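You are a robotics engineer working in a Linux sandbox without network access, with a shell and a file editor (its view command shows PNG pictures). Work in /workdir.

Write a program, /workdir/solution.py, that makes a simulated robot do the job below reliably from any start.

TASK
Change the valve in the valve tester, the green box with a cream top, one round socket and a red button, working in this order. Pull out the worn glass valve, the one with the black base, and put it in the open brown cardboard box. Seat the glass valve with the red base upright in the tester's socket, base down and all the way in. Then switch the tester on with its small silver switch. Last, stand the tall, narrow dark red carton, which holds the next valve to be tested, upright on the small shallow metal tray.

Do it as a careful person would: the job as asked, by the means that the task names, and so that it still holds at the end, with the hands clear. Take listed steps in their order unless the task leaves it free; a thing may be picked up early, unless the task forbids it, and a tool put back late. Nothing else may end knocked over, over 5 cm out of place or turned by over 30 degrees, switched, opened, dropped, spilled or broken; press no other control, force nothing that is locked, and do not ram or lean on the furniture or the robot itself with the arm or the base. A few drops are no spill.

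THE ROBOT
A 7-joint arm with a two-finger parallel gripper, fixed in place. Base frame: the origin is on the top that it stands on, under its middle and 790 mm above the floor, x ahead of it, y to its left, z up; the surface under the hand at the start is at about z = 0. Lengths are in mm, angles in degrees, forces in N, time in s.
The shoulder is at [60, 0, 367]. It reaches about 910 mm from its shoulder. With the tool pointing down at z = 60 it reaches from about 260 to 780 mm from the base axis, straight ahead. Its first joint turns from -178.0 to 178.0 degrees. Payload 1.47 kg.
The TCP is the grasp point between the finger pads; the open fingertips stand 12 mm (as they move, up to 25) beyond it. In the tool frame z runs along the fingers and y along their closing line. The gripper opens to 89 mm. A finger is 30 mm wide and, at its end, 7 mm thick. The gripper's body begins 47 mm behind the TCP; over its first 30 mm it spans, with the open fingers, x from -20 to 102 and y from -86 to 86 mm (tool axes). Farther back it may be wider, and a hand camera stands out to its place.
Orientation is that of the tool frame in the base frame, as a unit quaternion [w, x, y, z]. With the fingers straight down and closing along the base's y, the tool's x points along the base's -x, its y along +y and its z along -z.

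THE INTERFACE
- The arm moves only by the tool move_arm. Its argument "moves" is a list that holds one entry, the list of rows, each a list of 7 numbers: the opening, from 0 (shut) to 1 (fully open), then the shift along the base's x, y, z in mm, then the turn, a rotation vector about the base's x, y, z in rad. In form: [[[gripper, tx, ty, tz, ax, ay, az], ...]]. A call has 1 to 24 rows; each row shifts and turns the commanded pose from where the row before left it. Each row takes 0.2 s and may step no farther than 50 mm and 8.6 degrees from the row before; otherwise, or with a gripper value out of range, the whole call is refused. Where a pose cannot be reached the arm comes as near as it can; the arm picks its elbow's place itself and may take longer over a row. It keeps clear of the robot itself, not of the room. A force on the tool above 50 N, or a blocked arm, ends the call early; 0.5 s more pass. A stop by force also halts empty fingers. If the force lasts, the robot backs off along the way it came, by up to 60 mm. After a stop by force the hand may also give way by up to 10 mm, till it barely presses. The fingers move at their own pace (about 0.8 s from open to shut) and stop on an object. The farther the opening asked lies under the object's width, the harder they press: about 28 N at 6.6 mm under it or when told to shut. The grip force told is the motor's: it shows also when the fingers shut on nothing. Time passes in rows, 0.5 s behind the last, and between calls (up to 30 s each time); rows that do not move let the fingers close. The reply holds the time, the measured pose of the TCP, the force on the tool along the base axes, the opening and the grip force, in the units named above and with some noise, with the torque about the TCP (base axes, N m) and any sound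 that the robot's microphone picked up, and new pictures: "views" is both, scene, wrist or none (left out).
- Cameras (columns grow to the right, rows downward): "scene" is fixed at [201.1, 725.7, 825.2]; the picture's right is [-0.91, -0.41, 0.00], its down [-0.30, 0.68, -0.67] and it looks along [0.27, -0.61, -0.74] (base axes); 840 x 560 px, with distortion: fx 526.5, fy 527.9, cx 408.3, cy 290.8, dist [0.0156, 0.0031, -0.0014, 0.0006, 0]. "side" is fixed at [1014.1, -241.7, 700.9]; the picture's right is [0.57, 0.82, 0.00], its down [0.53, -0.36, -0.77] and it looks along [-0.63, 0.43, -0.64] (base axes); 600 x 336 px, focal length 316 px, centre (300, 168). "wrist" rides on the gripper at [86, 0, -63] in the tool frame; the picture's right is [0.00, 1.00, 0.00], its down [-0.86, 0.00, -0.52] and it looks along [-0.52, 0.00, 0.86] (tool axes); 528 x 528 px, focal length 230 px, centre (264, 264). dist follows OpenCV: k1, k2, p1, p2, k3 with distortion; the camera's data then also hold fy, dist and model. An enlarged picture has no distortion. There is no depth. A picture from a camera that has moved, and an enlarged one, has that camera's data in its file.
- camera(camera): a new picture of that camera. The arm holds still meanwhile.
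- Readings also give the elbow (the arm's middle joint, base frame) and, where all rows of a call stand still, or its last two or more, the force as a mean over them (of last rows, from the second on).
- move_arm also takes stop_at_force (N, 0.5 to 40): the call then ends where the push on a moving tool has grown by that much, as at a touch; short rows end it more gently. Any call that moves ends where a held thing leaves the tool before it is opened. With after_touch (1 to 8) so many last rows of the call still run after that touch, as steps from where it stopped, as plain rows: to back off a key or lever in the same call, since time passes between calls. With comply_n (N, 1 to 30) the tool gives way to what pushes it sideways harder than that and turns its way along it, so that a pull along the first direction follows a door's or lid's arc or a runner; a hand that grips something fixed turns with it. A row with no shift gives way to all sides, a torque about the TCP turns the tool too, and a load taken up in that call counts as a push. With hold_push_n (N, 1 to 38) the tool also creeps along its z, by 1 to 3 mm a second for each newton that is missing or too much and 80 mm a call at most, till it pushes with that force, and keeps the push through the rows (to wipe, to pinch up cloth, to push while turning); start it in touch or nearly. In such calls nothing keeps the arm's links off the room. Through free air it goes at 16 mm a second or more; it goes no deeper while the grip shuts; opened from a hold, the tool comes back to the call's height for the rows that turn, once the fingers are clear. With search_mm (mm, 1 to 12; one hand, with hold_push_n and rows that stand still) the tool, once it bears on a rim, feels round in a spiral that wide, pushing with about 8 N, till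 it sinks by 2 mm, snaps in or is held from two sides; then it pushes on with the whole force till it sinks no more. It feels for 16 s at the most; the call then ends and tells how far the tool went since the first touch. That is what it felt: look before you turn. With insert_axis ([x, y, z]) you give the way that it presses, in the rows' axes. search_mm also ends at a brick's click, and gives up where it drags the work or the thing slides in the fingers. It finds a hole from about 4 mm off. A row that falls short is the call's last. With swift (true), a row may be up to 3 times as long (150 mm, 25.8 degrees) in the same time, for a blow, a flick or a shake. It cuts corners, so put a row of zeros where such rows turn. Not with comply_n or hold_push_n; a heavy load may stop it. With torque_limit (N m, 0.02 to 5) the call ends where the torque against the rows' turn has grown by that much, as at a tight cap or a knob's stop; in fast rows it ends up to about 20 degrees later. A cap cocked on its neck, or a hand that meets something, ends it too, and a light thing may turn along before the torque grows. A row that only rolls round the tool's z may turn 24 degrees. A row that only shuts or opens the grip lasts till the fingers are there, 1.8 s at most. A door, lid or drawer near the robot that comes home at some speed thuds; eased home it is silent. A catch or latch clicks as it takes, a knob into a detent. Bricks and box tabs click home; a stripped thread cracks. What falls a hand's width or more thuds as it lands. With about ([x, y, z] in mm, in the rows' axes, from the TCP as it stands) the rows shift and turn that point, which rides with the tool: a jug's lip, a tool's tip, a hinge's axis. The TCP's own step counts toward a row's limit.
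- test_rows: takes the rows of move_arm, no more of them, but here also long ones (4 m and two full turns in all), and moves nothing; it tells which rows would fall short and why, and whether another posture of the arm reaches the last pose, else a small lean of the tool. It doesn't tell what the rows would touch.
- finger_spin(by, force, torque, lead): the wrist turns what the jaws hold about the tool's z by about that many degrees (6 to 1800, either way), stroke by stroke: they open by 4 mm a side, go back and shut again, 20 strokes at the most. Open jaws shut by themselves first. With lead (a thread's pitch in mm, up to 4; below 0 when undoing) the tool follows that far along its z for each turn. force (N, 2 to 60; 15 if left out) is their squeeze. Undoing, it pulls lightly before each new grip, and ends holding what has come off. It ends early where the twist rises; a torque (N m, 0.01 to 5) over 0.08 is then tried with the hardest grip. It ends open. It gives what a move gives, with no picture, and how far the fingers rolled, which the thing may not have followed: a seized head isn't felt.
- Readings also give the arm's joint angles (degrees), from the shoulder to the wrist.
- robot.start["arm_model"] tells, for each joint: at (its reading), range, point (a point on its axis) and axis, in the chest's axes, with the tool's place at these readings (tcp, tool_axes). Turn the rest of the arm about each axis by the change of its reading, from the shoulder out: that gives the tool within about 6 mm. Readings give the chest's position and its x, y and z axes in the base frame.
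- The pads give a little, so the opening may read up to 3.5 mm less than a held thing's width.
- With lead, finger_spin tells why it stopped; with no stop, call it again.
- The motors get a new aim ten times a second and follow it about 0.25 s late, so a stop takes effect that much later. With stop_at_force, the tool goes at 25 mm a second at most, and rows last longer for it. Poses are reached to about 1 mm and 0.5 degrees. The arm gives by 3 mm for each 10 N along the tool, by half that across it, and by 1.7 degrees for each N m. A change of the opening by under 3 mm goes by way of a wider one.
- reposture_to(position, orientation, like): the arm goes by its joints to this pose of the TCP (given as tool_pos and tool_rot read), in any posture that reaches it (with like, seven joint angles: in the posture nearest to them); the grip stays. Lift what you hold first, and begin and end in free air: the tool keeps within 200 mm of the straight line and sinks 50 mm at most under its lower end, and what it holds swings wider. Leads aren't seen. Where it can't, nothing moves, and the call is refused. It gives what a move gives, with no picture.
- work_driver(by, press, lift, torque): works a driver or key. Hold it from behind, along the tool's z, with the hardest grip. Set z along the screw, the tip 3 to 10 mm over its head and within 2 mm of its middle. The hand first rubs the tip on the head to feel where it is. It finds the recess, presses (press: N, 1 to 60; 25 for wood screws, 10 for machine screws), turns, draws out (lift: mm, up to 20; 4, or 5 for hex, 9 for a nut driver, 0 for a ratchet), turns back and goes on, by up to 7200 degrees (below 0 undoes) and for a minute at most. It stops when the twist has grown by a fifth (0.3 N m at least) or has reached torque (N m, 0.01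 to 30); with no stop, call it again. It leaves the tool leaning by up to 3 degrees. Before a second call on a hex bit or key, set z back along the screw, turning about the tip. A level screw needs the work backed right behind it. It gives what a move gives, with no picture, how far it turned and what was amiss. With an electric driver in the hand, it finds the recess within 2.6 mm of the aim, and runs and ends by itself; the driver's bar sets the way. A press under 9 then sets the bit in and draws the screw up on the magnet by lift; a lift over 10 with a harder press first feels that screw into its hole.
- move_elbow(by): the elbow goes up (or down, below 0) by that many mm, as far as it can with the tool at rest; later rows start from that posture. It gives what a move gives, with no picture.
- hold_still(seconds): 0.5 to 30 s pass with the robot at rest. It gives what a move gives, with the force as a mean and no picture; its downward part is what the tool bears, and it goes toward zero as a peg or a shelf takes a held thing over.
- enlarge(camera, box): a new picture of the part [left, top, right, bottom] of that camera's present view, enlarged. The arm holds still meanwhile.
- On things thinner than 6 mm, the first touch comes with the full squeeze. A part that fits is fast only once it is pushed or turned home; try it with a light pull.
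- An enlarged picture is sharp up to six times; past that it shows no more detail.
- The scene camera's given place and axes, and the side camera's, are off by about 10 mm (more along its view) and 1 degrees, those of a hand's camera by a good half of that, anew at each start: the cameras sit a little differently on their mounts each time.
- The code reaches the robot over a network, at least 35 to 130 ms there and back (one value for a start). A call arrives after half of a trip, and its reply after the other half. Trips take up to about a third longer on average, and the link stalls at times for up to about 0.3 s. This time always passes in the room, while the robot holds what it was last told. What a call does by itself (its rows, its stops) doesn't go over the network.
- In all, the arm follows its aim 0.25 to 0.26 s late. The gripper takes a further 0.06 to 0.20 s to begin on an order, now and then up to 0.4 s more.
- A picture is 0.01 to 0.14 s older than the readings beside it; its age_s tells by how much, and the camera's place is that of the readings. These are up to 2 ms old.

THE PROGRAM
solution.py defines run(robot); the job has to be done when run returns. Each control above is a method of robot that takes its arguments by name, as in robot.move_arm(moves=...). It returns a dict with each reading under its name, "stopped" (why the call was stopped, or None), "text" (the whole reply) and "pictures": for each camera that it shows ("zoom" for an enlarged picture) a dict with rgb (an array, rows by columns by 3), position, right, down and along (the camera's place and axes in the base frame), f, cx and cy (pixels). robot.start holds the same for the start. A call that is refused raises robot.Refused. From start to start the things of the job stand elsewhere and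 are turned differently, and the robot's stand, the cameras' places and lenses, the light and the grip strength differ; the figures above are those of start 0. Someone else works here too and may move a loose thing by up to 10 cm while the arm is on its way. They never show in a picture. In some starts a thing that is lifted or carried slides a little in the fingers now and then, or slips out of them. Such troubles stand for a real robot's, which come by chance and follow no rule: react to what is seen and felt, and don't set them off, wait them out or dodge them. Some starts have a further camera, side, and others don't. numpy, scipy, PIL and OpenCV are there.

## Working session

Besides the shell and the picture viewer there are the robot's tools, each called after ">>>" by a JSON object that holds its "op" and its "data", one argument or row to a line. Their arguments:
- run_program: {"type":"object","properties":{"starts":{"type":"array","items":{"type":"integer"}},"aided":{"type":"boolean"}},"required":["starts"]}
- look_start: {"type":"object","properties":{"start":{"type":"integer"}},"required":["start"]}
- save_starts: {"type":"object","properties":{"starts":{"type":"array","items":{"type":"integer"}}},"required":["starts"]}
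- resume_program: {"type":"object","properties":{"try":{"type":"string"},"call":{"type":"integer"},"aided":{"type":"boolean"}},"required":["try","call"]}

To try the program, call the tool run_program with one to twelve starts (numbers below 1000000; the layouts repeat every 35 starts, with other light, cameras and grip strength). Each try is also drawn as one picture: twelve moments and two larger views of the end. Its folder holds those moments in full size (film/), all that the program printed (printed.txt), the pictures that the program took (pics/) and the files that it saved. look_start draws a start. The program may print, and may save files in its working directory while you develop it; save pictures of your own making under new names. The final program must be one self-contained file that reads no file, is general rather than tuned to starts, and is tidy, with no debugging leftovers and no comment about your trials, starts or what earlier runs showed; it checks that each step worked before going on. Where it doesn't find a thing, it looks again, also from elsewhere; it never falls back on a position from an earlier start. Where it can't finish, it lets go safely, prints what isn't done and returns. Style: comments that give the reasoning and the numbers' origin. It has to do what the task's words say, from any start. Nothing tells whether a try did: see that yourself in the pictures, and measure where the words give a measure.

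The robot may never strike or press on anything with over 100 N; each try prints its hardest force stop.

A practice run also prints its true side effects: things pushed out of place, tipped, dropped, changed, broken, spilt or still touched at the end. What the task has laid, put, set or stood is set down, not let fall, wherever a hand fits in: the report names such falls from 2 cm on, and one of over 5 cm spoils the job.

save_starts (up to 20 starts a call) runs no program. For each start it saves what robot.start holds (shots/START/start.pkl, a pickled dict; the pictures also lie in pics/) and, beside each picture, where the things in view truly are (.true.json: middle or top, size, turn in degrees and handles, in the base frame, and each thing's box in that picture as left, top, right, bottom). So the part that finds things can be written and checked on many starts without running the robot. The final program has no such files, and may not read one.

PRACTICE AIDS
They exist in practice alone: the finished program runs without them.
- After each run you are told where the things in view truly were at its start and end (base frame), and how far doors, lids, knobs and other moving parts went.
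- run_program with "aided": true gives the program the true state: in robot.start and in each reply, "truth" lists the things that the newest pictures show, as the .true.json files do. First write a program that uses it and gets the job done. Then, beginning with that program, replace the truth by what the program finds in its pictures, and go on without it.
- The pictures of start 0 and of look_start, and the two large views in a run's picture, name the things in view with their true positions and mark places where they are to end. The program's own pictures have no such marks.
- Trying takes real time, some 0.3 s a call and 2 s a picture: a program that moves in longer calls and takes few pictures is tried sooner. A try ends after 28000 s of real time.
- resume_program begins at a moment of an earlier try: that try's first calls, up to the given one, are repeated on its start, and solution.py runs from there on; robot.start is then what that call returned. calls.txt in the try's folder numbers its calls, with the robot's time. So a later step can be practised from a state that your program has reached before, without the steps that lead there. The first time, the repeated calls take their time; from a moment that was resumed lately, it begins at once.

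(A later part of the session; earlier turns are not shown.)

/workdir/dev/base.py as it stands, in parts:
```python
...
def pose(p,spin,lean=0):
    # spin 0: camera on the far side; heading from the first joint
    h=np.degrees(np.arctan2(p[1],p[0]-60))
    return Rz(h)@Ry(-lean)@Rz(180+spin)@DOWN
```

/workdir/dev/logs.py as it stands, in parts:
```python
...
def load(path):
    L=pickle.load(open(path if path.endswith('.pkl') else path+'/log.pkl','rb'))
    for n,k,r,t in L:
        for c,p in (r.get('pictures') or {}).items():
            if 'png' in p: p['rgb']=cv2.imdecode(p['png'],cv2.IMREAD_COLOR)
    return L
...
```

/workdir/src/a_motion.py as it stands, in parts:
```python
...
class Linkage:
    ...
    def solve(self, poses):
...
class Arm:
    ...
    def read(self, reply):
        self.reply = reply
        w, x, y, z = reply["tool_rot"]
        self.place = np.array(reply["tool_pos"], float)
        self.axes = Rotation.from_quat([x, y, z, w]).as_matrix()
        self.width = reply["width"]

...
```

```bash
cd /workdir && cat dev/aided.py && cat dev/logs.py && cat dev/mont.py
```

```text
import sys,pickle,time
exec(open('/workdir/src/a_motion.py').read())
np.set_printoptions(precision=1,suppress=True,linewidth=200)
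class Rec:
    def __init__(s,robot): s.r=robot; s.start=robot.start; s.Refused=robot.Refused; s.log=[('start',{},robot.start,'start')]; s.tag=''; s.hooks=[]
    def __getattr__(s,n):
        def f(**k):
            r=getattr(s.r,n)(**k); s.log.append((n,k,r,s.tag))
            for h in s.hooks: h(n,k,r)
            return r
        return f
    def save(s):
        for n,k,r,t in s.log:
            for c,p in (r.get('pictures') or {}).items():
                if 'rgb' in p: p['png']=cv2.imencode('.png',p.pop('rgb'))[1]
        pickle.dump(s.log,open('log.pkl','wb'))
def blk(c,yaw,local,size): return (np.array([c[0],c[1],0])+turn_z(yaw)@np.array(local,float),turn_z(yaw),size)
class Aided:
    def __init__(s,robot):
        s.rb=robot; s.T={}; robot.hooks.append(s.hook); s.hook('',{},robot.start)
        s.arm=Arm(robot); s.link=Linkage(robot.start); s.room=Room(s.link); s.load=np.zeros((0,4)); s.held=None
    def hook(s,n,k,r):
        if r.get('stopped'): print('  STOP',r['stopped'][:150],r.get('width'))
        if 'sound' in r.get('text',''): print('  SOUND',[l for l in r['text'].split('\n') if 'sound' in l])
        if not r.get('pictures'): return
        V=[t for t in r.get('truth',[]) if t['name']=='power valve']
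        for t in r.get('truth',[]):
            nm={'mailing carton':'box','boxed power valve':'carton','parts tray':'tray','valve tester socket':'socket'}.get(t['name'])
            c=np.array(t.get('centre',t.get('top')))
            if t['name']=='power valve':
                if 'worn' not in s.T or 'red' not in s.T: nm='worn' if c[2]>80 else 'red'
                elif getattr(s,'held',None) in ('worn','red'):
                    o='red' if s.held=='worn' else 'worn'
                    if len(V)==2: nm=o if t is min(V,key=lambda v:np.linalg.norm(np.array(v['centre'])-s.T[o]['c'])) else s.held
                    else: nm=o if np.linalg.norm(c-s.T[o]['c'])<5 else s.held
                else: nm=min(('worn','red'),key=lambda m:np.linalg.norm(s.T[m]['c']-c))
            if nm:
                if nm in s.T and nm!=getattr(s,'held',None) and np.linalg.norm(s.T[nm]['c']-c)>3: print('  MOVED',nm,s.T[nm]['c'],c,t.get('tilt'),'at',s.rb.tag,len(s.rb.log))
                s.T[nm]=dict(t,c=c)
    def update(s):
        T=s.T; B=s.room.blocks; so=T['socket']['c']; y=-135
        B['tester']=[blk(so,y,(-30,-25,32),(200,160,64)),blk(so,y,(0,0,70),(46,46,16))]
        B['lamp']=[blk(so,y,(-33,-69,560),(130,130,100)),blk(so,y,(-180,0,580),(300,200,50))]
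        m=so+np.array([-261,176,0])
        B['metronome']=[blk(m,y,(0,0,20),(110,117,40)),blk(m,y,(0,8,70),(95,88,60)),blk(m,y,(0,-3,125),(72,66,50)),blk(m,y,(0,-12,175),(54,50,50)),blk(m,y,(0,-30,204),(34,60,12)),blk(m,y,(68,3,40),(30,12,30))]
        B['packs']=[blk(so+np.array([dx,dy,0]),y,(0,0,28),(34,20,56)) for dx,dy in ((-82,343),(-135,396),(-32,392),(-85,445))]+[blk(so+np.array([32,280,0]),y,(0,0,22),(85,115,44)),blk(so+np.array([-320,66,0]),y,(0,0,26),(50,195,52))]
        b=T['box']; B['box']=[blk(b['c'],b['yaw'],(sx*117,0,50),(14,207,100)) for sx in (-1,1)]+[blk(b['c'],b['yaw'],(0,sy*92,50),(248,24,100)) for sy in (-1,1)]
        for n in ('carton','red','worn'):
            B.pop(n,None)
            if n!=s.held: t=T[n]; B[n]=[(t['c'],turn_z(t['yaw']),t['size'])]
    def spheres(s,op=None): return np.r_[hand_spheres(max(s.arm.width,0) if op is None else op),s.load]
    def go(s,pose):
        s.update(); t=time.time(); r=s.room.route(s.arm.pose,pose,s.spheres()); t=time.time()-t
        st=s.arm.follow(r[1:],step=45 if s.held is None else 35)
        print(s.rb.tag,'go',pose,len(r),'%.1fs'%t,'err',s.arm.place-pose[:3],'q',s.arm.reply['joint angles'],np.array(s.link.solve(pose[None])[2]).ravel(),s.arm.reply['clock'])
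        s.check(st)
    def check(s,st):
        if s.held and s.arm.width<15: raise Dropped()
        if st: raise Trouble(st)
    def look(s,tag):
        s.rb.tag=tag; s.arm.rest(views='wrist'); s.update(); s.pic=s.arm.reply['pictures']['wrist']
        if s.held:
            t=s.T[s.held]; print('  inhand',tag,s.arm.axes.T@(t['c']-s.arm.place),'tilt',t['tilt'],'w',s.arm.width,s.arm.reply['grasp_force'])
    def zoom(s,tag,pt,half):
        c=s.pic; d=pt-c['position']; z=d@c['along']; h=max(44,min(200,half*c['f']/z))
        u=np.clip(c['cx']+c['f']*(d@c['right'])/z,h,528-h); v=np.clip(c['cy']+c['f']*(d@c['down'])/z,h,528-h)
        s.rb.tag=tag; s.rb.enlarge(camera='wrist',box=[int(u-h),int(v-h),int(u-h)+int(2*h),int(v-h)+int(2*h)])
    def polar(s,r,h,z,spin,pitch): return np.append(s.link.shoulder*[1,1,0]+r*compass(h)+z*UP,[h+spin,pitch])
    def best(s,poses,sph,rise,ignore=(),cost=0):
        g=np.min([s.room.clearance(raised(poses,u),sph,ignore) for u in np.linspace(0,rise,4)],0)
        v=np.minimum(g,22)-cost; i=np.argmax(v); return poses[i],g[i],v[i]
    def ring(s,p,pitch,yaws=None):
        h=s.link.heading(p); sp=np.arange(-150,151,10.) if yaws is None else wrap(np.array(yaws)-h)
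        return np.array([[*p,h+a,pitch] for a in sp]),np.abs(sp)/40
    def vantage(s,p,spin,z=200):
        c=[]
        for zz in (z,z+30,z-20,z+70):
          for pitch in (20,10,0):
            for ds in (0,-20,20):
                yaw=s.link.heading(p)+spin+ds; R=tool_axes(np.array([0,0,0,yaw,pitch])); cam=R@[86,0,-63]; al=R@[-.517,0,.856]
                d=al+(-UP-al)*0.3
                xy=p-d*((zz+cam[2]-p[2])/-d[2])-cam; c.append([xy[0],xy[1],zz,yaw,pitch])
        c=np.array(c); g=s.room.clearance(c,s.spheres()); return c[np.argmax(np.minimum(g,25)-np.arange(len(c))*.01)]
    def pick(s,name,pitches,grip_z,op,place_fn):
        for attempt in range(3):
            t=s.T[name]; c=t['c'].copy(); opts=[]
            for k,pitch in enumerate(pitches):
                P,cost=s.ring(c+[0,0,grip_z],pitch,None if name!='carton' else t['yaw']+np.arange(4)*90)
                p,g,v=s.best(P,hand_spheres(op),70,(name,),cost); _,g2,v2=place_fn(pitch); opts.append((min(v,v2)-k,g,g2,p))
            v,g,g2,p=max(opts,key=lambda o:o[0]); print('pick',name,p,'gaps',g,g2)
            s.rb.tag='to_'+name; s.go(raised(p,70)); s.look('hover_'+name); s.zoom('hoverz_'+name,c,55)
            if np.linalg.norm(s.T[name]['c']-c)>3: continue
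            s.arm.grip(op); s.arm.trim(); s.check(s.arm.follow([p],step=20)); s.arm.trim(); s.look('around_'+name)
            if np.linalg.norm(s.T[name]['c']-c)>3: s.arm.follow([raised(p,70)],step=20); continue
            s.arm.grip(0); s.held=name; s.look('gripped_'+name); s.zoom('grippedz_'+name,c-[0,0,25],35)
            R=tool_axes(p); r=15.5 if name!='carton' else 24; hh=t['size'][2]/2
            s.load=np.array([[*(R.T@(c+[0,0,z]-p[:3])),r] for z in (-hh+r*.6,0)])
            s.rb.tag='lift_'+name; s.check(s.arm.follow([raised(p,45 if name=='worn' else 80)],step=15)); s.look('lifted_'+name)
            return p
    def put(s,pose,op,rise,above):
        name=s.held
        s.check(s.arm.follow([raised(pose,above)],step=20)); s.arm.trim()
        st=s.arm.follow([raised(pose,-12)],step=10,stop_at_force=4); print('put',name,s.arm.place-pose[:3],s.arm.reply['force'])
        if s.arm.width<15: raise Dropped()
        s.look('down_'+name); s.arm.grip(op); s.held=None; s.load=np.zeros((0,4)); s.arm.follow([raised(pose,rise)],step=25); s.look('after_'+name); print('  now',s.T[name])
    def run(s):
        a=s.arm; q7=a.reply['joint angles'][6]; n=int(np.ceil(abs(q7)/22))
        a.send([[0,0,0,*(a.axes[:,2]*np.radians(-q7/n))]]*n); print(a.reply['joint angles'])
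        A=s.polar(380,12,380,0,25); x,y,z,w=Rotation.from_matrix(tool_axes(A)).as_quat()
        a.read(s.rb.reposture_to(position=A[:3].tolist(),orientation=[w,x,y,z],like=[12,-25,0,135,0,45,0])); a.adopt_reading(12); print(a.reply['joint angles'],a.reply['clock'])
        s.look('survey')
        for p in (s.polar(400,50,400,0,25),s.polar(620,48,340,60,15),s.polar(600,33,300,-30,20)):
            s.check(a.follow([p],step=45)); s.look('survey')
        so=s.T['socket']['c']; mid=so+turn_z(-135)@[-30,-25,0]
        for sp in (70,0,-70): s.rb.tag='to_tester'; s.go(s.vantage(mid,sp,195)); s.look('tester')
        def boxplace(pitch):
            b=s.T['box']; P=[];C=[]
            for u in range(-75,76,25):
                for v in range(-40,41,20):
                    p,c=s.ring(b['c']*[1,1,0]+turn_z(b['yaw'])@[u,v,56],pitch); P.append(p[::2]); C.append(c[::2]+np.hypot(u,v)/20)
            return s.best(np.concatenate(P),hand_spheres(52),130,(),np.concatenate(C))
        p=s.pick('worn',(20,10,28),10,56,boxplace)
        for i in range(3):
            c=s.T['box']['c'].copy(); pl,g,_=boxplace(p[4]); print('box',pl,g); s.rb.tag='to_box'; s.go(raised(pl,130)); s.look('over_box')
            if np.linalg.norm(s.T['box']['c']-c)<3: break
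        s.put(pl,52,130,15)
        for sp in (-40,40): s.rb.tag='to_seered'; s.go(s.vantage(s.T['red']['c'],sp,230)); s.look('see_red')
        def sockplace(pitch):
            P,c=s.ring(s.T['socket']['c']+[0,0,51],pitch); return s.best(P,hand_spheres(52),60,('worn','red'),c)
        p=s.pick('red',(15,5,25,-8),10,56,sockplace); pl,g,_=sockplace(p[4]); print('socket',pl,g)
        s.rb.tag='to_socket'; s.go(raised(pl,55)); s.look('over_socket'); s.zoom('over_socketz',a.place-[0,0,35],35)
        t=s.T['red']; pl[:2]-=(t['c']-a.place)[:2]
        s.put(pl,52,70,24)
        s.rb.tag='to_switch'; d=compass(-45); pv=s.T['socket']['c']*[1,1,0]+[25,117,73]; R=tool_axes(np.array([0,0,0,45,15.]))
        p=np.append(pv-32*d-25*R[:,2],[45,15]); print('switch gap',s.room.clearance(p[None],hand_spheres(0),('tester',)))
        s.go(raised(p,80)); s.look('over_switch'); a.grip(0); s.check(a.follow([p],step=20)); a.trim()
        st=a.follow([p+np.append(d*36,[0,0])],step=6,stop_at_force=4); print('switch',(a.place-p[:3])@d-32,a.reply['force'])
        a.follow([p,raised(p,80)],step=20); a.grip(89); s.look('switched')
        for sp in (-40,40): s.rb.tag='to_seecarton'; s.go(s.vantage(s.T['carton']['c'],sp,200)); s.look('see_carton')
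        def trayplace(pitch):
            t=s.T['tray']; P,c=s.ring(t['c']*[1,1,0]+[0,0,70],pitch,t['yaw']+np.arange(4)*90); return s.best(P,hand_spheres(62),80,('carton',),c)
        p=s.pick('carton',(10,0,20,-10),19,64,trayplace)
        for i in range(3):
            c=s.T['tray']['c'].copy(); pl,g,_=trayplace(p[4]); print('tray',pl,g); s.rb.tag='to_tray'; s.go(raised(pl,90)); s.look('over_tray')
            if np.linalg.norm(s.T['tray']['c']-c)<3: break
        s.put(pl,62,90,18)
def run(robot):
    rb=Rec(robot); t0=time.time()
    try:
        j=Aided(rb)
        try: j.run()
        except Trouble as e:
            print('TROUBLE',repr(e),rb.tag,j.arm.place); rb.hold_still(seconds=1.5); j.held=None; j.arm.opening=89; j.arm.rest(views='both'); print([t for t in j.arm.reply['truth'] if 'power valve' in t['name']])
    finally:
        rb.save(); print('real',time.time()-t0)
import sys,pickle,cv2,numpy as np; sys.path.insert(0,'/workdir/dev')
from mont import mont
def load(path):
    L=pickle.load(open(path if path.endswith('.pkl') else path+'/log.pkl','rb'))
    for n,k,r,t in L:
        for c,p in (r.get('pictures') or {}).items():
            if 'png' in p: p['rgb']=cv2.imdecode(p['png'],cv2.IMREAD_COLOR)
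    return L
if __name__=='__main__':
    L=load(sys.argv[1]); out,cols,scale=sys.argv[2],int(sys.argv[3]),float(sys.argv[4]); pat=sys.argv[5:]
    ims=[];lab=[]
    for i,(n,k,r,t) in enumerate(L):
        if pat and not any(t.startswith(p) or str(i)==p for p in pat): continue
        for c,p in (r.get('pictures') or {}).items():
            if t=='start' and not pat: continue
            ims.append(p['rgb'][...,::-1].copy()); lab.append(f'{i} {t}')
    cv2.imwrite(out,mont(ims,cols,scale,lab))
import cv2,sys,numpy as np
def mont(files,cols,scale=1.0,labels=None):
    ims=[cv2.imread(f) if isinstance(f,str) else f for f in files]
    ims=[cv2.resize(i,None,fx=scale,fy=scale,interpolation=cv2.INTER_AREA if scale<1 else cv2.INTER_CUBIC) for i in ims]
    h=max(i.shape[0] for i in ims); w=max(i.shape[1] for i in ims)
    rows=(len(ims)+cols-1)//cols
    M=np.zeros((rows*h,cols*w,3),np.uint8)
    for k,i in enumerate(ims):
        r,c=divmod(k,cols); M[r*h:r*h+i.shape[0],c*w:c*w+i.shape[1]]=i
        if labels: cv2.putText(M,str(labels[k]),(c*w+4,r*h+16),0,0.55,(0,255,255),1,cv2.LINE_AA)
    return M
if __name__=='__main__':
    out,cols,scale=sys.argv[1],int(sys.argv[2]),float(sys.argv[3])
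    fs=sys.argv[4:]
    cv2.imwrite(out,mont(fs,cols,scale,[f[-28:] for f in fs]))
```

```bash
cd /workdir && python3 dev/logs.py runs/006_start13 tmp/m1.png 4 0.75 survey tester hover around gripped lifted_worn
```

```text
(no output)
```

View /workdir/start0/pics/000_scene.png

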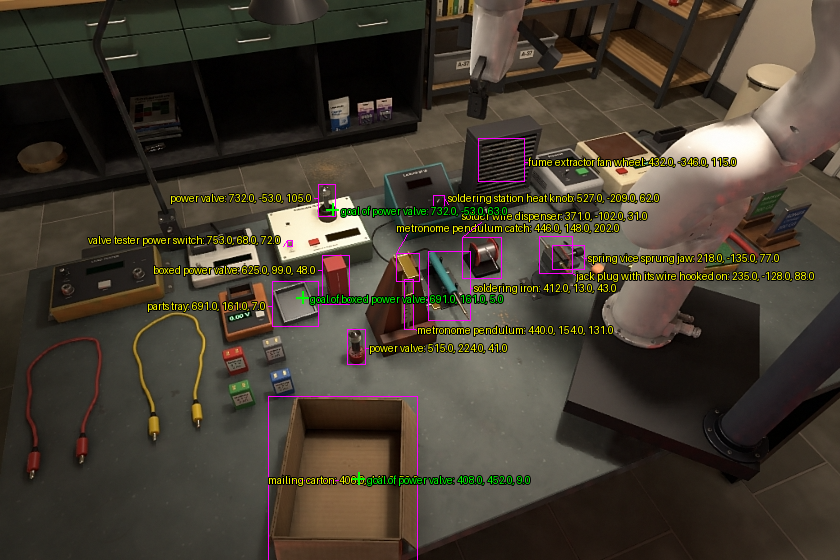

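View /workdir/tmp/m1.png

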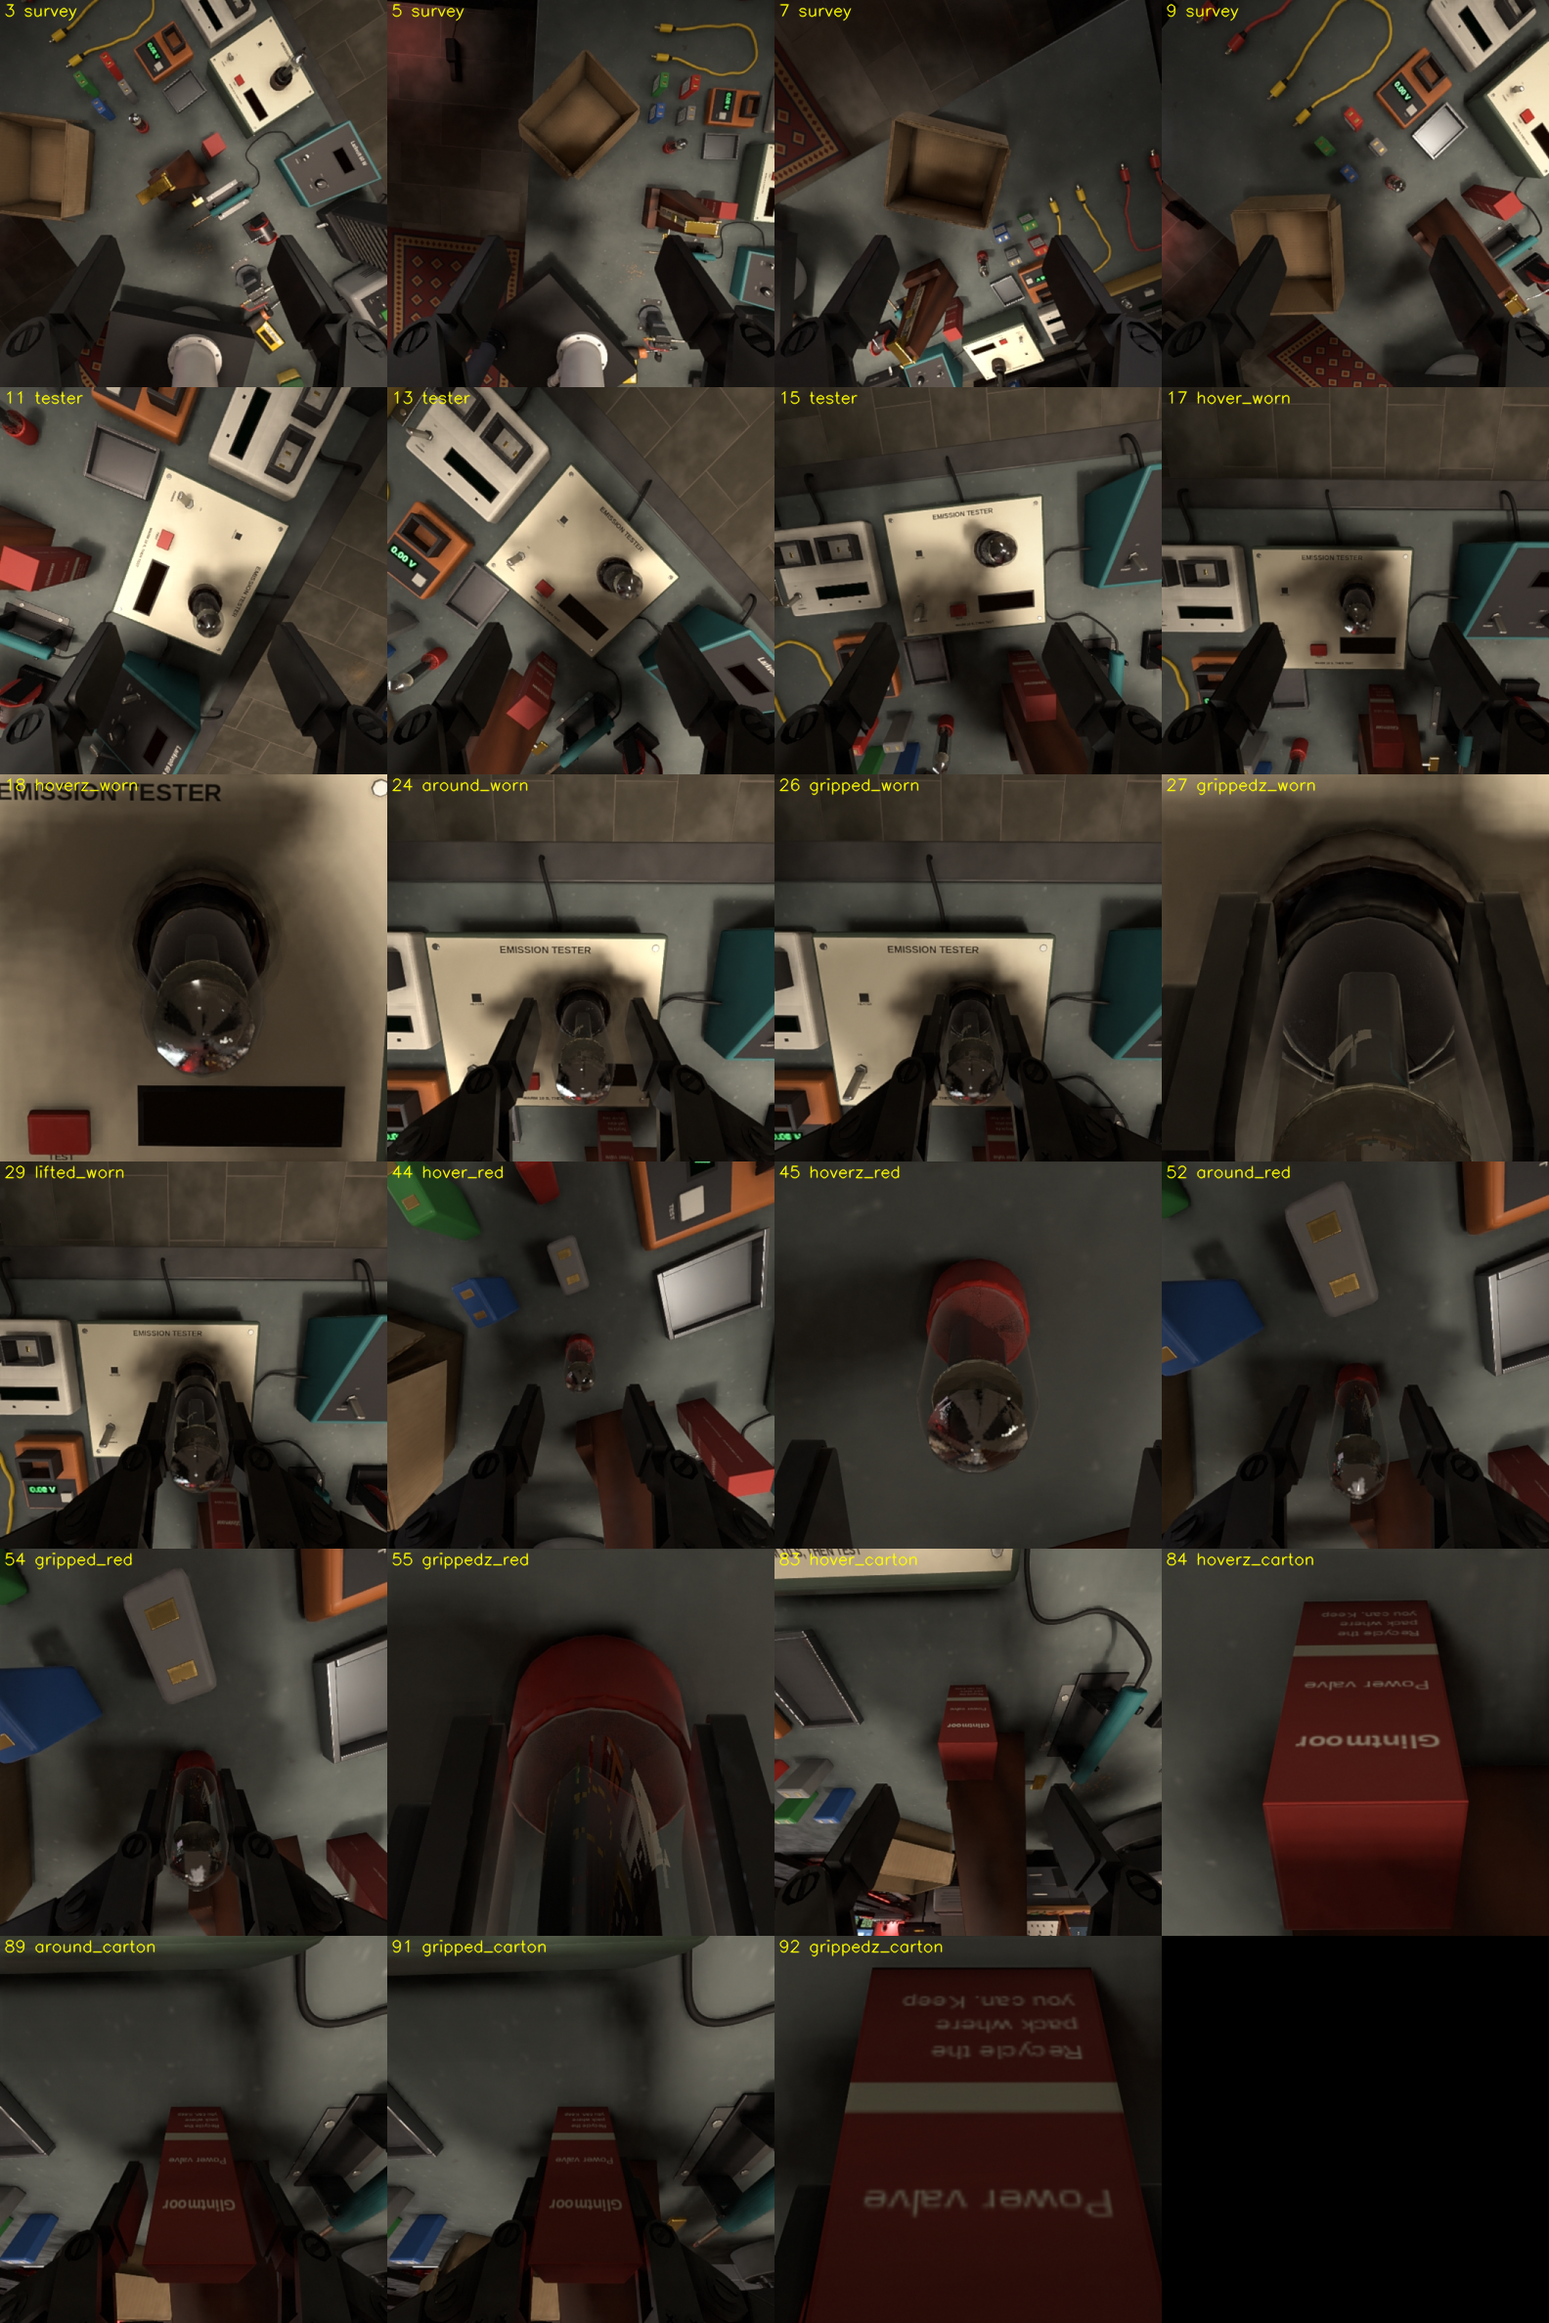

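```bash
cd /workdir && cat runs/006_start13/printed.txt | cut -c1-260 | head -80; cat > dev/chk_link.py <<'E'
import sys; sys.path.insert(0,'/workdir/dev')
import pickle
exec(open('/workdir/src/a_motion.py').read())
np.set_printoptions(precision=1,suppress=True,linewidth=200)
L=pickle.load(open(sys.argv[1]+'/log.pkl','rb'))
st=L[0][2]; print(st['arm_model'])
lk=Linkage(st); print(vars(lk))
class R: start=st
for sgn in (1,-1):
  lk.kink=abs(lk.kink)*sgn
  for n,k,r,t in L[2::4]:
    if 'tool_pos' not in r: continue
    R.start=r; a=Arm(R); e,l,x=lk.solve(a.pose[None]); print(sgn,t,a.pose,np.array(r['joint angles']),np.ravel(x),r['elbow'])
E
python3 dev/chk_link.py runs/006_start13
```

```text
[-73.4, -25.7, 57.2, 127.7, 23.2, 68.8, 18.9]
[-1.9, -39.1, 12.6, 150.4, 12.9, 43.3, -9.9] 4.2
to_tester go [725.  -41.2 195.   68.8  20. ] 3 0.2s err [-0.8  1.6 -1.4] q [-21.3, 45.0, 17.4, 78.8, 9.0, 54.1, -83.4] [572.5  79.5  20.   82.2] 18.5
to_tester go [706.5 -13.5 195.   -1.2  20. ] 2 0.0s err [0.2 0.7 0.5] q [6.2, 31.3, -7.9, 104.3, 8.9, 25.0, -5.9] [491.7  49.9   0.    0. ] 22.2
to_tester go [717.3   8.5 195.  -51.2  20. ] 2 0.1s err [-0.  -1.3  0.2] q [30.2, 41.6, -31.7, 91.7, 5.1, 40.4, 55.1] [536.3  66.7  18.3  63.1] 25.2
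pick worn [732.  -53.  115.  -44.5  20. ] gaps 14.318644996500296 16.524169150671796
to_worn go [732.  -53.  185.  -44.5  20. ] 2 0.0s err [ 0.3  0.1 -0.5] q [20.3, 42.9, -27.2, 90.3, 6.8, 36.4, 41.3] [539.   61.8  15.7  50. ] 28.2
  inhand gripped_worn [-3.2  0.1  9.6] tilt 0 w 28.0 28.0
  inhand lifted_worn [-4.3 -0.3 10.2] tilt 0 w 28.0 27.8
box [448.2 474.1  56.   60.7  20. ] 16.524169150671796
to_box go [448.2 474.1 186.   60.7  20. ] 2 0.0s err [-1.8  2.7 -2. ] q [38.9, 27.7, 11.9, 113.0, -3.9, 20.3, -9.1] [458.8  46.    5.2  14.1] 45.0
  inhand over_box [-3.6  0.4 10.3] tilt 0 w 28.0 27.8
  STOP stopped in row 3: the force on the tool changed by as much as was asked; the commanded pose now lies on the row's line, as far along as the tool got 28.0
put worn [ 0.3 -0.2  1.4] [0.5, 0.3, 0.4]
  inhand down_worn [-3.8 -0.4  9.7] tilt 0 w 28.0 28.1
  now {'name': 'power valve', 'centre': [448.0, 474.0, 47.0], 'size': [31.0, 31.0, 81.0], 'yaw': 60.0, 'tilt': 0, 'foot_top_z': [6.0, 87.0], 'c': array([448., 474.,  47.])}
to_seered go [560.4 254.3 230.  -14.4  20. ] 2 0.0s err [-0.6 -2.5 -2. ] q [50.3, 16.7, -21.1, 119.6, -15.7, 31.3, 57.5] [434.6  57.5  17.1  54. ] 58.0
to_seered go [572.2 229.7 230.   65.6  20. ] 2 0.0s err [-0.1  0.7 -0.7] q [11.6, 16.2, 9.7, 118.6, 20.9, 32.9, -61.4] [434.6  57.5  17.1  54. ] 61.8
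pick red [581.  249.   51.   25.6   5. ] gaps 27.847326503578728 12.586265830686528
to_red go [581.  249.  121.   25.6   5. ] 2 0.0s err [ 1.4 -2.1  0.3] q [33.7, 34.3, -8.9, 107.6, 8.4, 33.7, -5.9] [480.   58.8   0.    0. ] 64.8
  inhand gripped_red [-1.2 -0.3  9.7] tilt 0 w 27.8 27.6
  inhand lifted_red [-1.2 -0.1  8.6] tilt 0 w 27.8 27.7
socket [732.  -53.  114.   -4.5   5. ] 12.586265830686528
to_socket go [732.  -53.  169.   -4.5   5. ] 2 0.0s err [0.6 0.1 1.5] q [7.0, 47.5, -16.7, 76.6, 15.9, 53.0, -8.4] [578.1  77.2   0.    0. ] 80.8
  inhand over_socket [-0.9  0.3  8.1] tilt 0 w 27.8 27.8
  STOP stopped in row 4: the force on the tool changed by as much as was asked; the commanded pose now lies on the row's line, as far along as the tool got 27.8
put red [ 1.1 -0.2 -1. ] [-0.6, 0.1, 1.4]
  inhand down_red [-0.8  0.4  8.3] tilt 0 w 27.8 27.5
  now {'name': 'power valve', 'centre': [732.0, -53.0, 105.0], 'size': [31.0, 31.0, 81.0], 'yaw': -138.0, 'tilt': 0, 'foot_top_z': [64.0, 145.0], 'c': array([732., -53., 105.])}
switch gap [56.3]
to_switch go [729.8  82.1 177.1  45.   15. ] 3 0.1s err [-0.8 -0.4  2. ] q [4.2, 41.2, 0.7, 86.5, 13.6, 41.5, -49.7] [552.   66.4  10.7  44.4] 94.3
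  STOP stopped in row 4: the force on the tool changed by as much as was asked; the commanded pose now lies on the row's line, as far along as the tool got 0.1
switch -18.101933598375606 [-1.0, 1.4, 2.0]
to_seecarton go [535.9  76.3 200.  -32.9  20. ] 2 0.0s err [-0.1 -1.5 -1.4] q [56.8, 9.7, -44.9, 137.3, -18.9, 22.8, 63.1] [353.3  49.   19.5  58.7] 106.8
to_seecarton go [540.1  42.7 200.   47.1  20. ] 5 0.1s err [ 0.1 -0.8 -2.8] q [16.8, 7.6, -14.3, 135.9, 37.0, 26.5, -76.2] [353.3  49.   19.5  58.7] 111.2
pick carton [558.  62.  67. -46. -10.] gaps 19.133298344495046 27.64088955971274
to_carton go [558.  62. 137. -46. -10.] 3 0.1s err [-0.9 -1.5 -2.2] q [30.9, 30.0, -28.6, 113.5, 28.8, 50.1, 30.4] [453.6  71.2   8.   46.7] 115.9
  inhand gripped_carton [ 3.5  0.1 18.2] tilt 0 w 38.4 28.4
  inhand lifted_carton [ 3.7  0.  18.5] tilt 0 w 38.4 28.0
tray [691. 161.  70.  48. -10.] 27.64088955971274
to_tray go [691. 161. 160.  48. -10.] 2 0.0s err [-0.8  0.4 -0.8] q [23.7, 55.8, -13.6, 60.5, 6.1, 73.3, -34.9] [613.7  98.3   5.3  32. ] 131.4
  inhand over_tray [ 3.6 -0.3 19.1] tilt 0 w 38.4 28.1
  STOP stopped in row 3: the force on the tool changed by as much as was asked; the commanded pose now lies on the row's line, as far along as the tool got 38.4
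put carton [-0.1 -0.3 -1.1] [0.9, -0.5, 0.5]
  inhand down_carton [ 3.6 -0.1 18.6] tilt 0 w 38.4 27.6
  now {'name': 'boxed power valve', 'centre': [691.0, 161.0, 50.0], 'size': [38.0, 38.0, 95.0], 'yaw': 48.0, 'tilt': 0, 'foot_top_z': [2.0, 97.0], 'c': array([691., 161.,  50.])}
real 358.6737480163574
{'at': [-96.18, -52.24, 66.41, 124.99, 46.68, 84.72, 132.66], 'range': [[-175.0, 175.0], [-116.0, 118.0], [-175.0, 175.0], [-3.0, 181.0], [-175.0, 175.0], [-95.0, 178.0], [-175.0, 175.0]], 'point': [[60.0, 0.0, 0.0], [60.0, 0.0, 0.0], [84.9, 230.3, 179.4], [131.4, 212.3, 196.1], [407.6, -3.4, 217.5], [407.6, -3.4, 217.5], [459.2, -59.2, 120.5]], 'axis': [[0.0, 0.0, 1.0], [0.9942, -0.1077, 0.0], [0.0851, 0.786, 0.6123], [0.4584, 0.5147, -0.7245], [0.6759, -0.7312, -0.0919], [0.7343, 0.6788, -0.0001], [0.0, -0.0001, -1.0]], 'slides': [False, False, False, False, False, False, False], 'tcp': [459.2, -59.3, -29.3], 'tool_axes': [[-1.0, -0.0015, 0.0], [-0.0015, 1.0, -0.0001], [0.0, -0.0001, -1.0]]}
{'shoulder': array([ 60.2,   0. , 366.9]), 'upper': np.float64(297.6986059759098), 'fore': np.float64(351.09954428908054), 'kink': np.float64(0.2226002452456763), 'hand': np.float64(246.80559000000002), 'offset': np.float64(76.05662853921339)}
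1  [431.6  79.8 379.4  12.1  25.2] [ -1.9 -39.1  12.6 150.4  12.9  43.3  -9.9] [289.6  67.9   0.    0.1] [-83.8, 16.1, 628.4]
1 survey [475.4 460.  340.7 108.   15. ] [ 27.3  25.1  20.3  85.7   5.5  63.9 -64.8] [553.7  89.4  13.6  64.8] [203.9, 93.2, 611.0]
1 to_tester [724.2 -39.6 193.6  69.1  19.9] [-21.3  45.   17.4  78.8   9.   54.1 -83.4] [571.8  79.4  19.9  82.4] [294.4, -77.5, 540.2]
1 to_tester [717.3   7.2 195.2 -51.4  20.1] [ 30.2  41.6 -31.7  91.7   5.1  40.4  55.1] [536.2  66.7  18.4  63.3] [272.2, 91.4, 555.0]
1 hoverz_worn [733.2 -53.5 114.4 -44.4  20.5] [ 19.2  50.3 -25.4  90.6   8.2  28.4  42.4] [539.3  54.2  17.4  52.4] [308.8, 64.5, 515.3]
1 gripped_worn [731.9 -52.8 115.1 -44.6  19.8] [ 18.7  50.  -24.9  90.4   8.4  29.   42. ] [540.   55.   16.7  52. ] [308.6, 62.3, 520.3]
1 to_box [446.4 476.8 184.   61.   20. ] [ 38.9  27.7  11.9 113.   -3.9  20.3  -9.1] [459.8  45.9   5.2  14. ] [196.0, 122.6, 606.6]
1 over_box [448.5 473.9  57.4  60.5  19.8] [ 41.9  44.6   7.7 110.4  -6.6   6.1  -7.6] [470.2  31.7   6.8  15.7] [232.7, 168.6, 540.3]
1 after_worn [447.9 472.7 184.2  61.   20. ] [ 37.7  27.4  12.7 113.6  -4.2  20.1  -9.3] [457.7  45.7   5.4  14.5] [195.8, 118.5, 602.9]
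1 see_red [571.9 230.  228.9  65.5  19.8] [ 11.7  16.2   9.7 118.7  20.9  32.8 -61.3] [434.7  57.5  16.9  53.8] [185.5, 35.7, 633.7]
1 hoverz_red [582.1 247.2 120.6  25.6   4.9] [ 33.7  34.4  -8.8 107.5   8.5  33.8  -5.9] [480.7  59.    0.    0.2] [240.5, 110.3, 581.0]
1 hoverz_red [580.2 249.1  50.7  25.6   4.9] [ 32.4  43.4  -6.8 106.1   9.9  26.2  -6.6] [485.8  51.3   0.    0. ] [266.9, 122.8, 544.5]
1 gripped_red [581.4 248.8  50.8  25.7   5.2] [ 31.8  43.4  -6.4 106.1  10.2  25.8  -7.2] [485.5  50.8   0.    0.2] [266.9, 119.9, 543.2]
1 to_socket [732.6 -52.9 170.5  -4.7   5.1] [  7.   47.5 -16.7  76.6  15.9  53.   -8.4] [578.2  77.2   0.    0.2] [308.3, 16.3, 528.5]
1 over_socketz [731.5 -52.6 137.8  -4.3   5.1] [  7.   50.3 -16.1  77.4  16.   49.4  -8.8] [575.9  73.6   0.    0.2] [319.1, 15.8, 515.8]
1 down_red [732.1 -53.6 113.3  -4.2   5. ] [  6.2  52.8 -15.2  77.2  16.6  47.   -9.3] [576.8  71.4   0.    0.3] [321.8, 19.4, 502.1]
1 to_switch [729.   81.7 179.1  45.   14.9] [  4.2  41.2   0.7  86.5  13.6  41.5 -49.7] [551.6  66.6  10.6  44.4] [294.2, 18.9, 551.5]
1 over_switch [739.6  72.2 100.   45.   14.8] [  2.5  51.5   2.   82.5  14.1  35.7 -52. ] [562.3  60.5  11.3  46.5] [321.6, 12.3, 510.4]
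1 to_seecarton [535.8  74.8 198.6 -33.2  19.9] [ 56.8   9.7 -44.9 137.3 -18.9  22.8  63.1] [353.3  48.9  19.4  58.8] [137.3, 55.5, 650.1]
1 to_carton [557.1  60.5 134.8 -46.3 -10.1] [ 30.9  30.  -28.6 113.5  28.8  50.1  30.4] [452.5  70.9   8.1  46.8] [234.3, 73.2, 599.9]
1 hoverz_carton [558.5  61.9 137.1 -45.7 -10. ] [ 30.9  30.1 -28.6 113.   28.4  50.6  30.3] [454.4  71.4   8.   46.4] [234.3, 73.2, 599.9]
1 around_carton [557.9  62.3  66.5 -46.1 -10. ] [ 27.4  38.8 -23.7 112.3  34.2  43.1  26.2] [455.7  62.7   8.6  45.6] [266.3, 82.8, 564.1]
1 lifted_carton [557.7  62.3 146.9 -46.1 -10. ] [ 31.7  28.7 -29.6 113.3  27.9  51.4  31. ] [453.9  72.5   8.   47. ] [227.0, 70.4, 604.3]
1 over_tray [691.7 161.7  87.8  48.1  -9.9] [ 23.3  61.8 -12.5  61.7   6.2  65.6 -34.6] [612.8  91.3   5.2  31.5] [324.0, 101.4, 458.6]
1 down_carton [690.9 160.7  68.8  47.6 -10.1] [ 22.7  64.1 -12.   60.6   6.4  64.8 -34.2] [613.9  90.    5.2  30.9] [324.4, 96.8, 448.7]
-1  [431.6  79.8 379.4  12.1  25.2] [ -1.9 -39.1  12.6 150.4  12.9  43.3  -9.9] [289.6  42.4   0.    0.1] [-83.8, 16.1, 628.4]
-1 survey [475.4 460.  340.7 108.   15. ] [ 27.3  25.1  20.3  85.7   5.5  63.9 -64.8] [554.5  64.7  15.   70.4] [203.9, 93.2, 611.0]
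-1 to_tester [724.2 -39.6 193.6  69.1  19.9] [-21.3  45.   17.4  78.8   9.   54.1 -83.4] [573.7  55.9  23.7  91.3] [294.4, -77.5, 540.2]
-1 to_tester [717.3   7.2 195.2 -51.4  20.1] [ 30.2  41.6 -31.7  91.7   5.1  40.4  55.1] [538.7  43.2  24.6  73. ] [272.2, 91.4, 555.0]
-1 hoverz_worn [733.2 -53.5 114.4 -44.4  20.5] [ 19.2  50.3 -25.4  90.6   8.2  28.4  42.4] [542.6  30.9  27.3  64.3] [308.8, 64.5, 515.3]
-1 gripped_worn [731.9 -52.8 115.1 -44.6  19.8] [ 18.7  50.  -24.9  90.4   8.4  29.   42. ] [542.9  31.5  26.   63.3] [308.6, 62.3, 520.3]
-1 to_box [446.4 476.8 184.   61.   20. ] [ 38.9  27.7  11.9 113.   -3.9  20.3  -9.1] [460.4  20.6   9.9  18.9] [196.0, 122.6, 606.6]
-1 over_box [448.5 473.9  57.4  60.5  19.8] [ 41.9  44.6   7.7 110.4  -6.6   6.1  -7.6] [474.4   7.3  24.7  32.1] [232.7, 168.6, 540.3]
-1 after_worn [447.9 472.7 184.2  61.   20. ] [ 37.7  27.4  12.7 113.6  -4.2  20.1  -9.3] [458.3  20.5  10.3  19.6] [195.8, 118.5, 602.9]
-1 see_red [571.9 230.  228.9  65.5  19.8] [ 11.7  16.2   9.7 118.7  20.9  32.8 -61.3] [438.1  33.8  25.3  64.2] [185.5, 35.7, 633.7]
-1 hoverz_red [582.1 247.2 120.6  25.6   4.9] [ 33.7  34.4  -8.8 107.5   8.5  33.8  -5.9] [480.7  33.4   0.    0.2] [240.5, 110.3, 581.0]
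-1 hoverz_red [580.2 249.1  50.7  25.6   4.9] [ 32.4  43.4  -6.8 106.1   9.9  26.2  -6.6] [485.8  25.8   0.    0. ] [266.9, 122.8, 544.5]
-1 gripped_red [581.4 248.8  50.8  25.7   5.2] [ 31.8  43.4  -6.4 106.1  10.2  25.8  -7.2] [485.5  25.3   0.    0.2] [266.9, 119.9, 543.2]
-1 to_socket [732.6 -52.9 170.5  -4.7   5.1] [  7.   47.5 -16.7  76.6  15.9  53.   -8.4] [578.2  51.7   0.    0.2] [308.3, 16.3, 528.5]
-1 over_socketz [731.5 -52.6 137.8  -4.3   5.1] [  7.   50.3 -16.1  77.4  16.   49.4  -8.8] [575.9  48.1   0.    0.2] [319.1, 15.8, 515.8]
-1 down_red [732.1 -53.6 113.3  -4.2   5. ] [  6.2  52.8 -15.2  77.2  16.6  47.   -9.3] [576.8  45.9   0.    0.4] [321.8, 19.4, 502.1]
-1 to_switch [729.   81.7 179.1  45.   14.9] [  4.2  41.2   0.7  86.5  13.6  41.5 -49.7] [552.5  41.8  14.5  50.3] [294.2, 18.9, 551.5]
-1 over_switch [739.6  72.2 100.   45.   14.8] [  2.5  51.5   2.   82.5  14.1  35.7 -52. ] [563.4  35.9  16.6  53.5] [321.6, 12.3, 510.4]
-1 to_seecarton [535.8  74.8 198.6 -33.2  19.9] [ 56.8   9.7 -44.9 137.3 -18.9  22.8  63.1] [359.9  26.1  32.9  73.2] [137.3, 55.5, 650.1]
-1 to_carton [557.1  60.5 134.8 -46.3 -10.1] [ 30.9  30.  -28.6 113.5  28.8  50.1  30.4] [453.2  45.8  10.9  42.5] [234.3, 73.2, 599.9]
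-1 hoverz_carton [558.5  61.9 137.1 -45.7 -10. ] [ 30.9  30.1 -28.6 113.   28.4  50.6  30.3] [454.9  46.3  10.7  42.3] [234.3, 73.2, 599.9]
-1 around_carton [557.9  62.3  66.5 -46.1 -10. ] [ 27.4  38.8 -23.7 112.3  34.2  43.1  26.2] [456.5  37.7  12.8  40.3] [266.3, 82.8, 564.1]
-1 lifted_carton [557.7  62.3 146.9 -46.1 -10. ] [ 31.7  28.7 -29.6 113.3  27.9  51.4  31. ] [454.4  47.4  10.5  42.9] [227.0, 70.4, 604.3]
-1 over_tray [691.7 161.7  87.8  48.1  -9.9] [ 23.3  61.8 -12.5  61.7   6.2  65.6 -34.6] [612.9  65.9   5.7  29.3] [324.0, 101.4, 458.6]
-1 down_carton [690.9 160.7  68.8  47.6 -10.1] [ 22.7  64.1 -12.   60.6   6.4  64.8 -34.2] [614.   64.7   5.9  28.7] [324.4, 96.8, 448.7]
```

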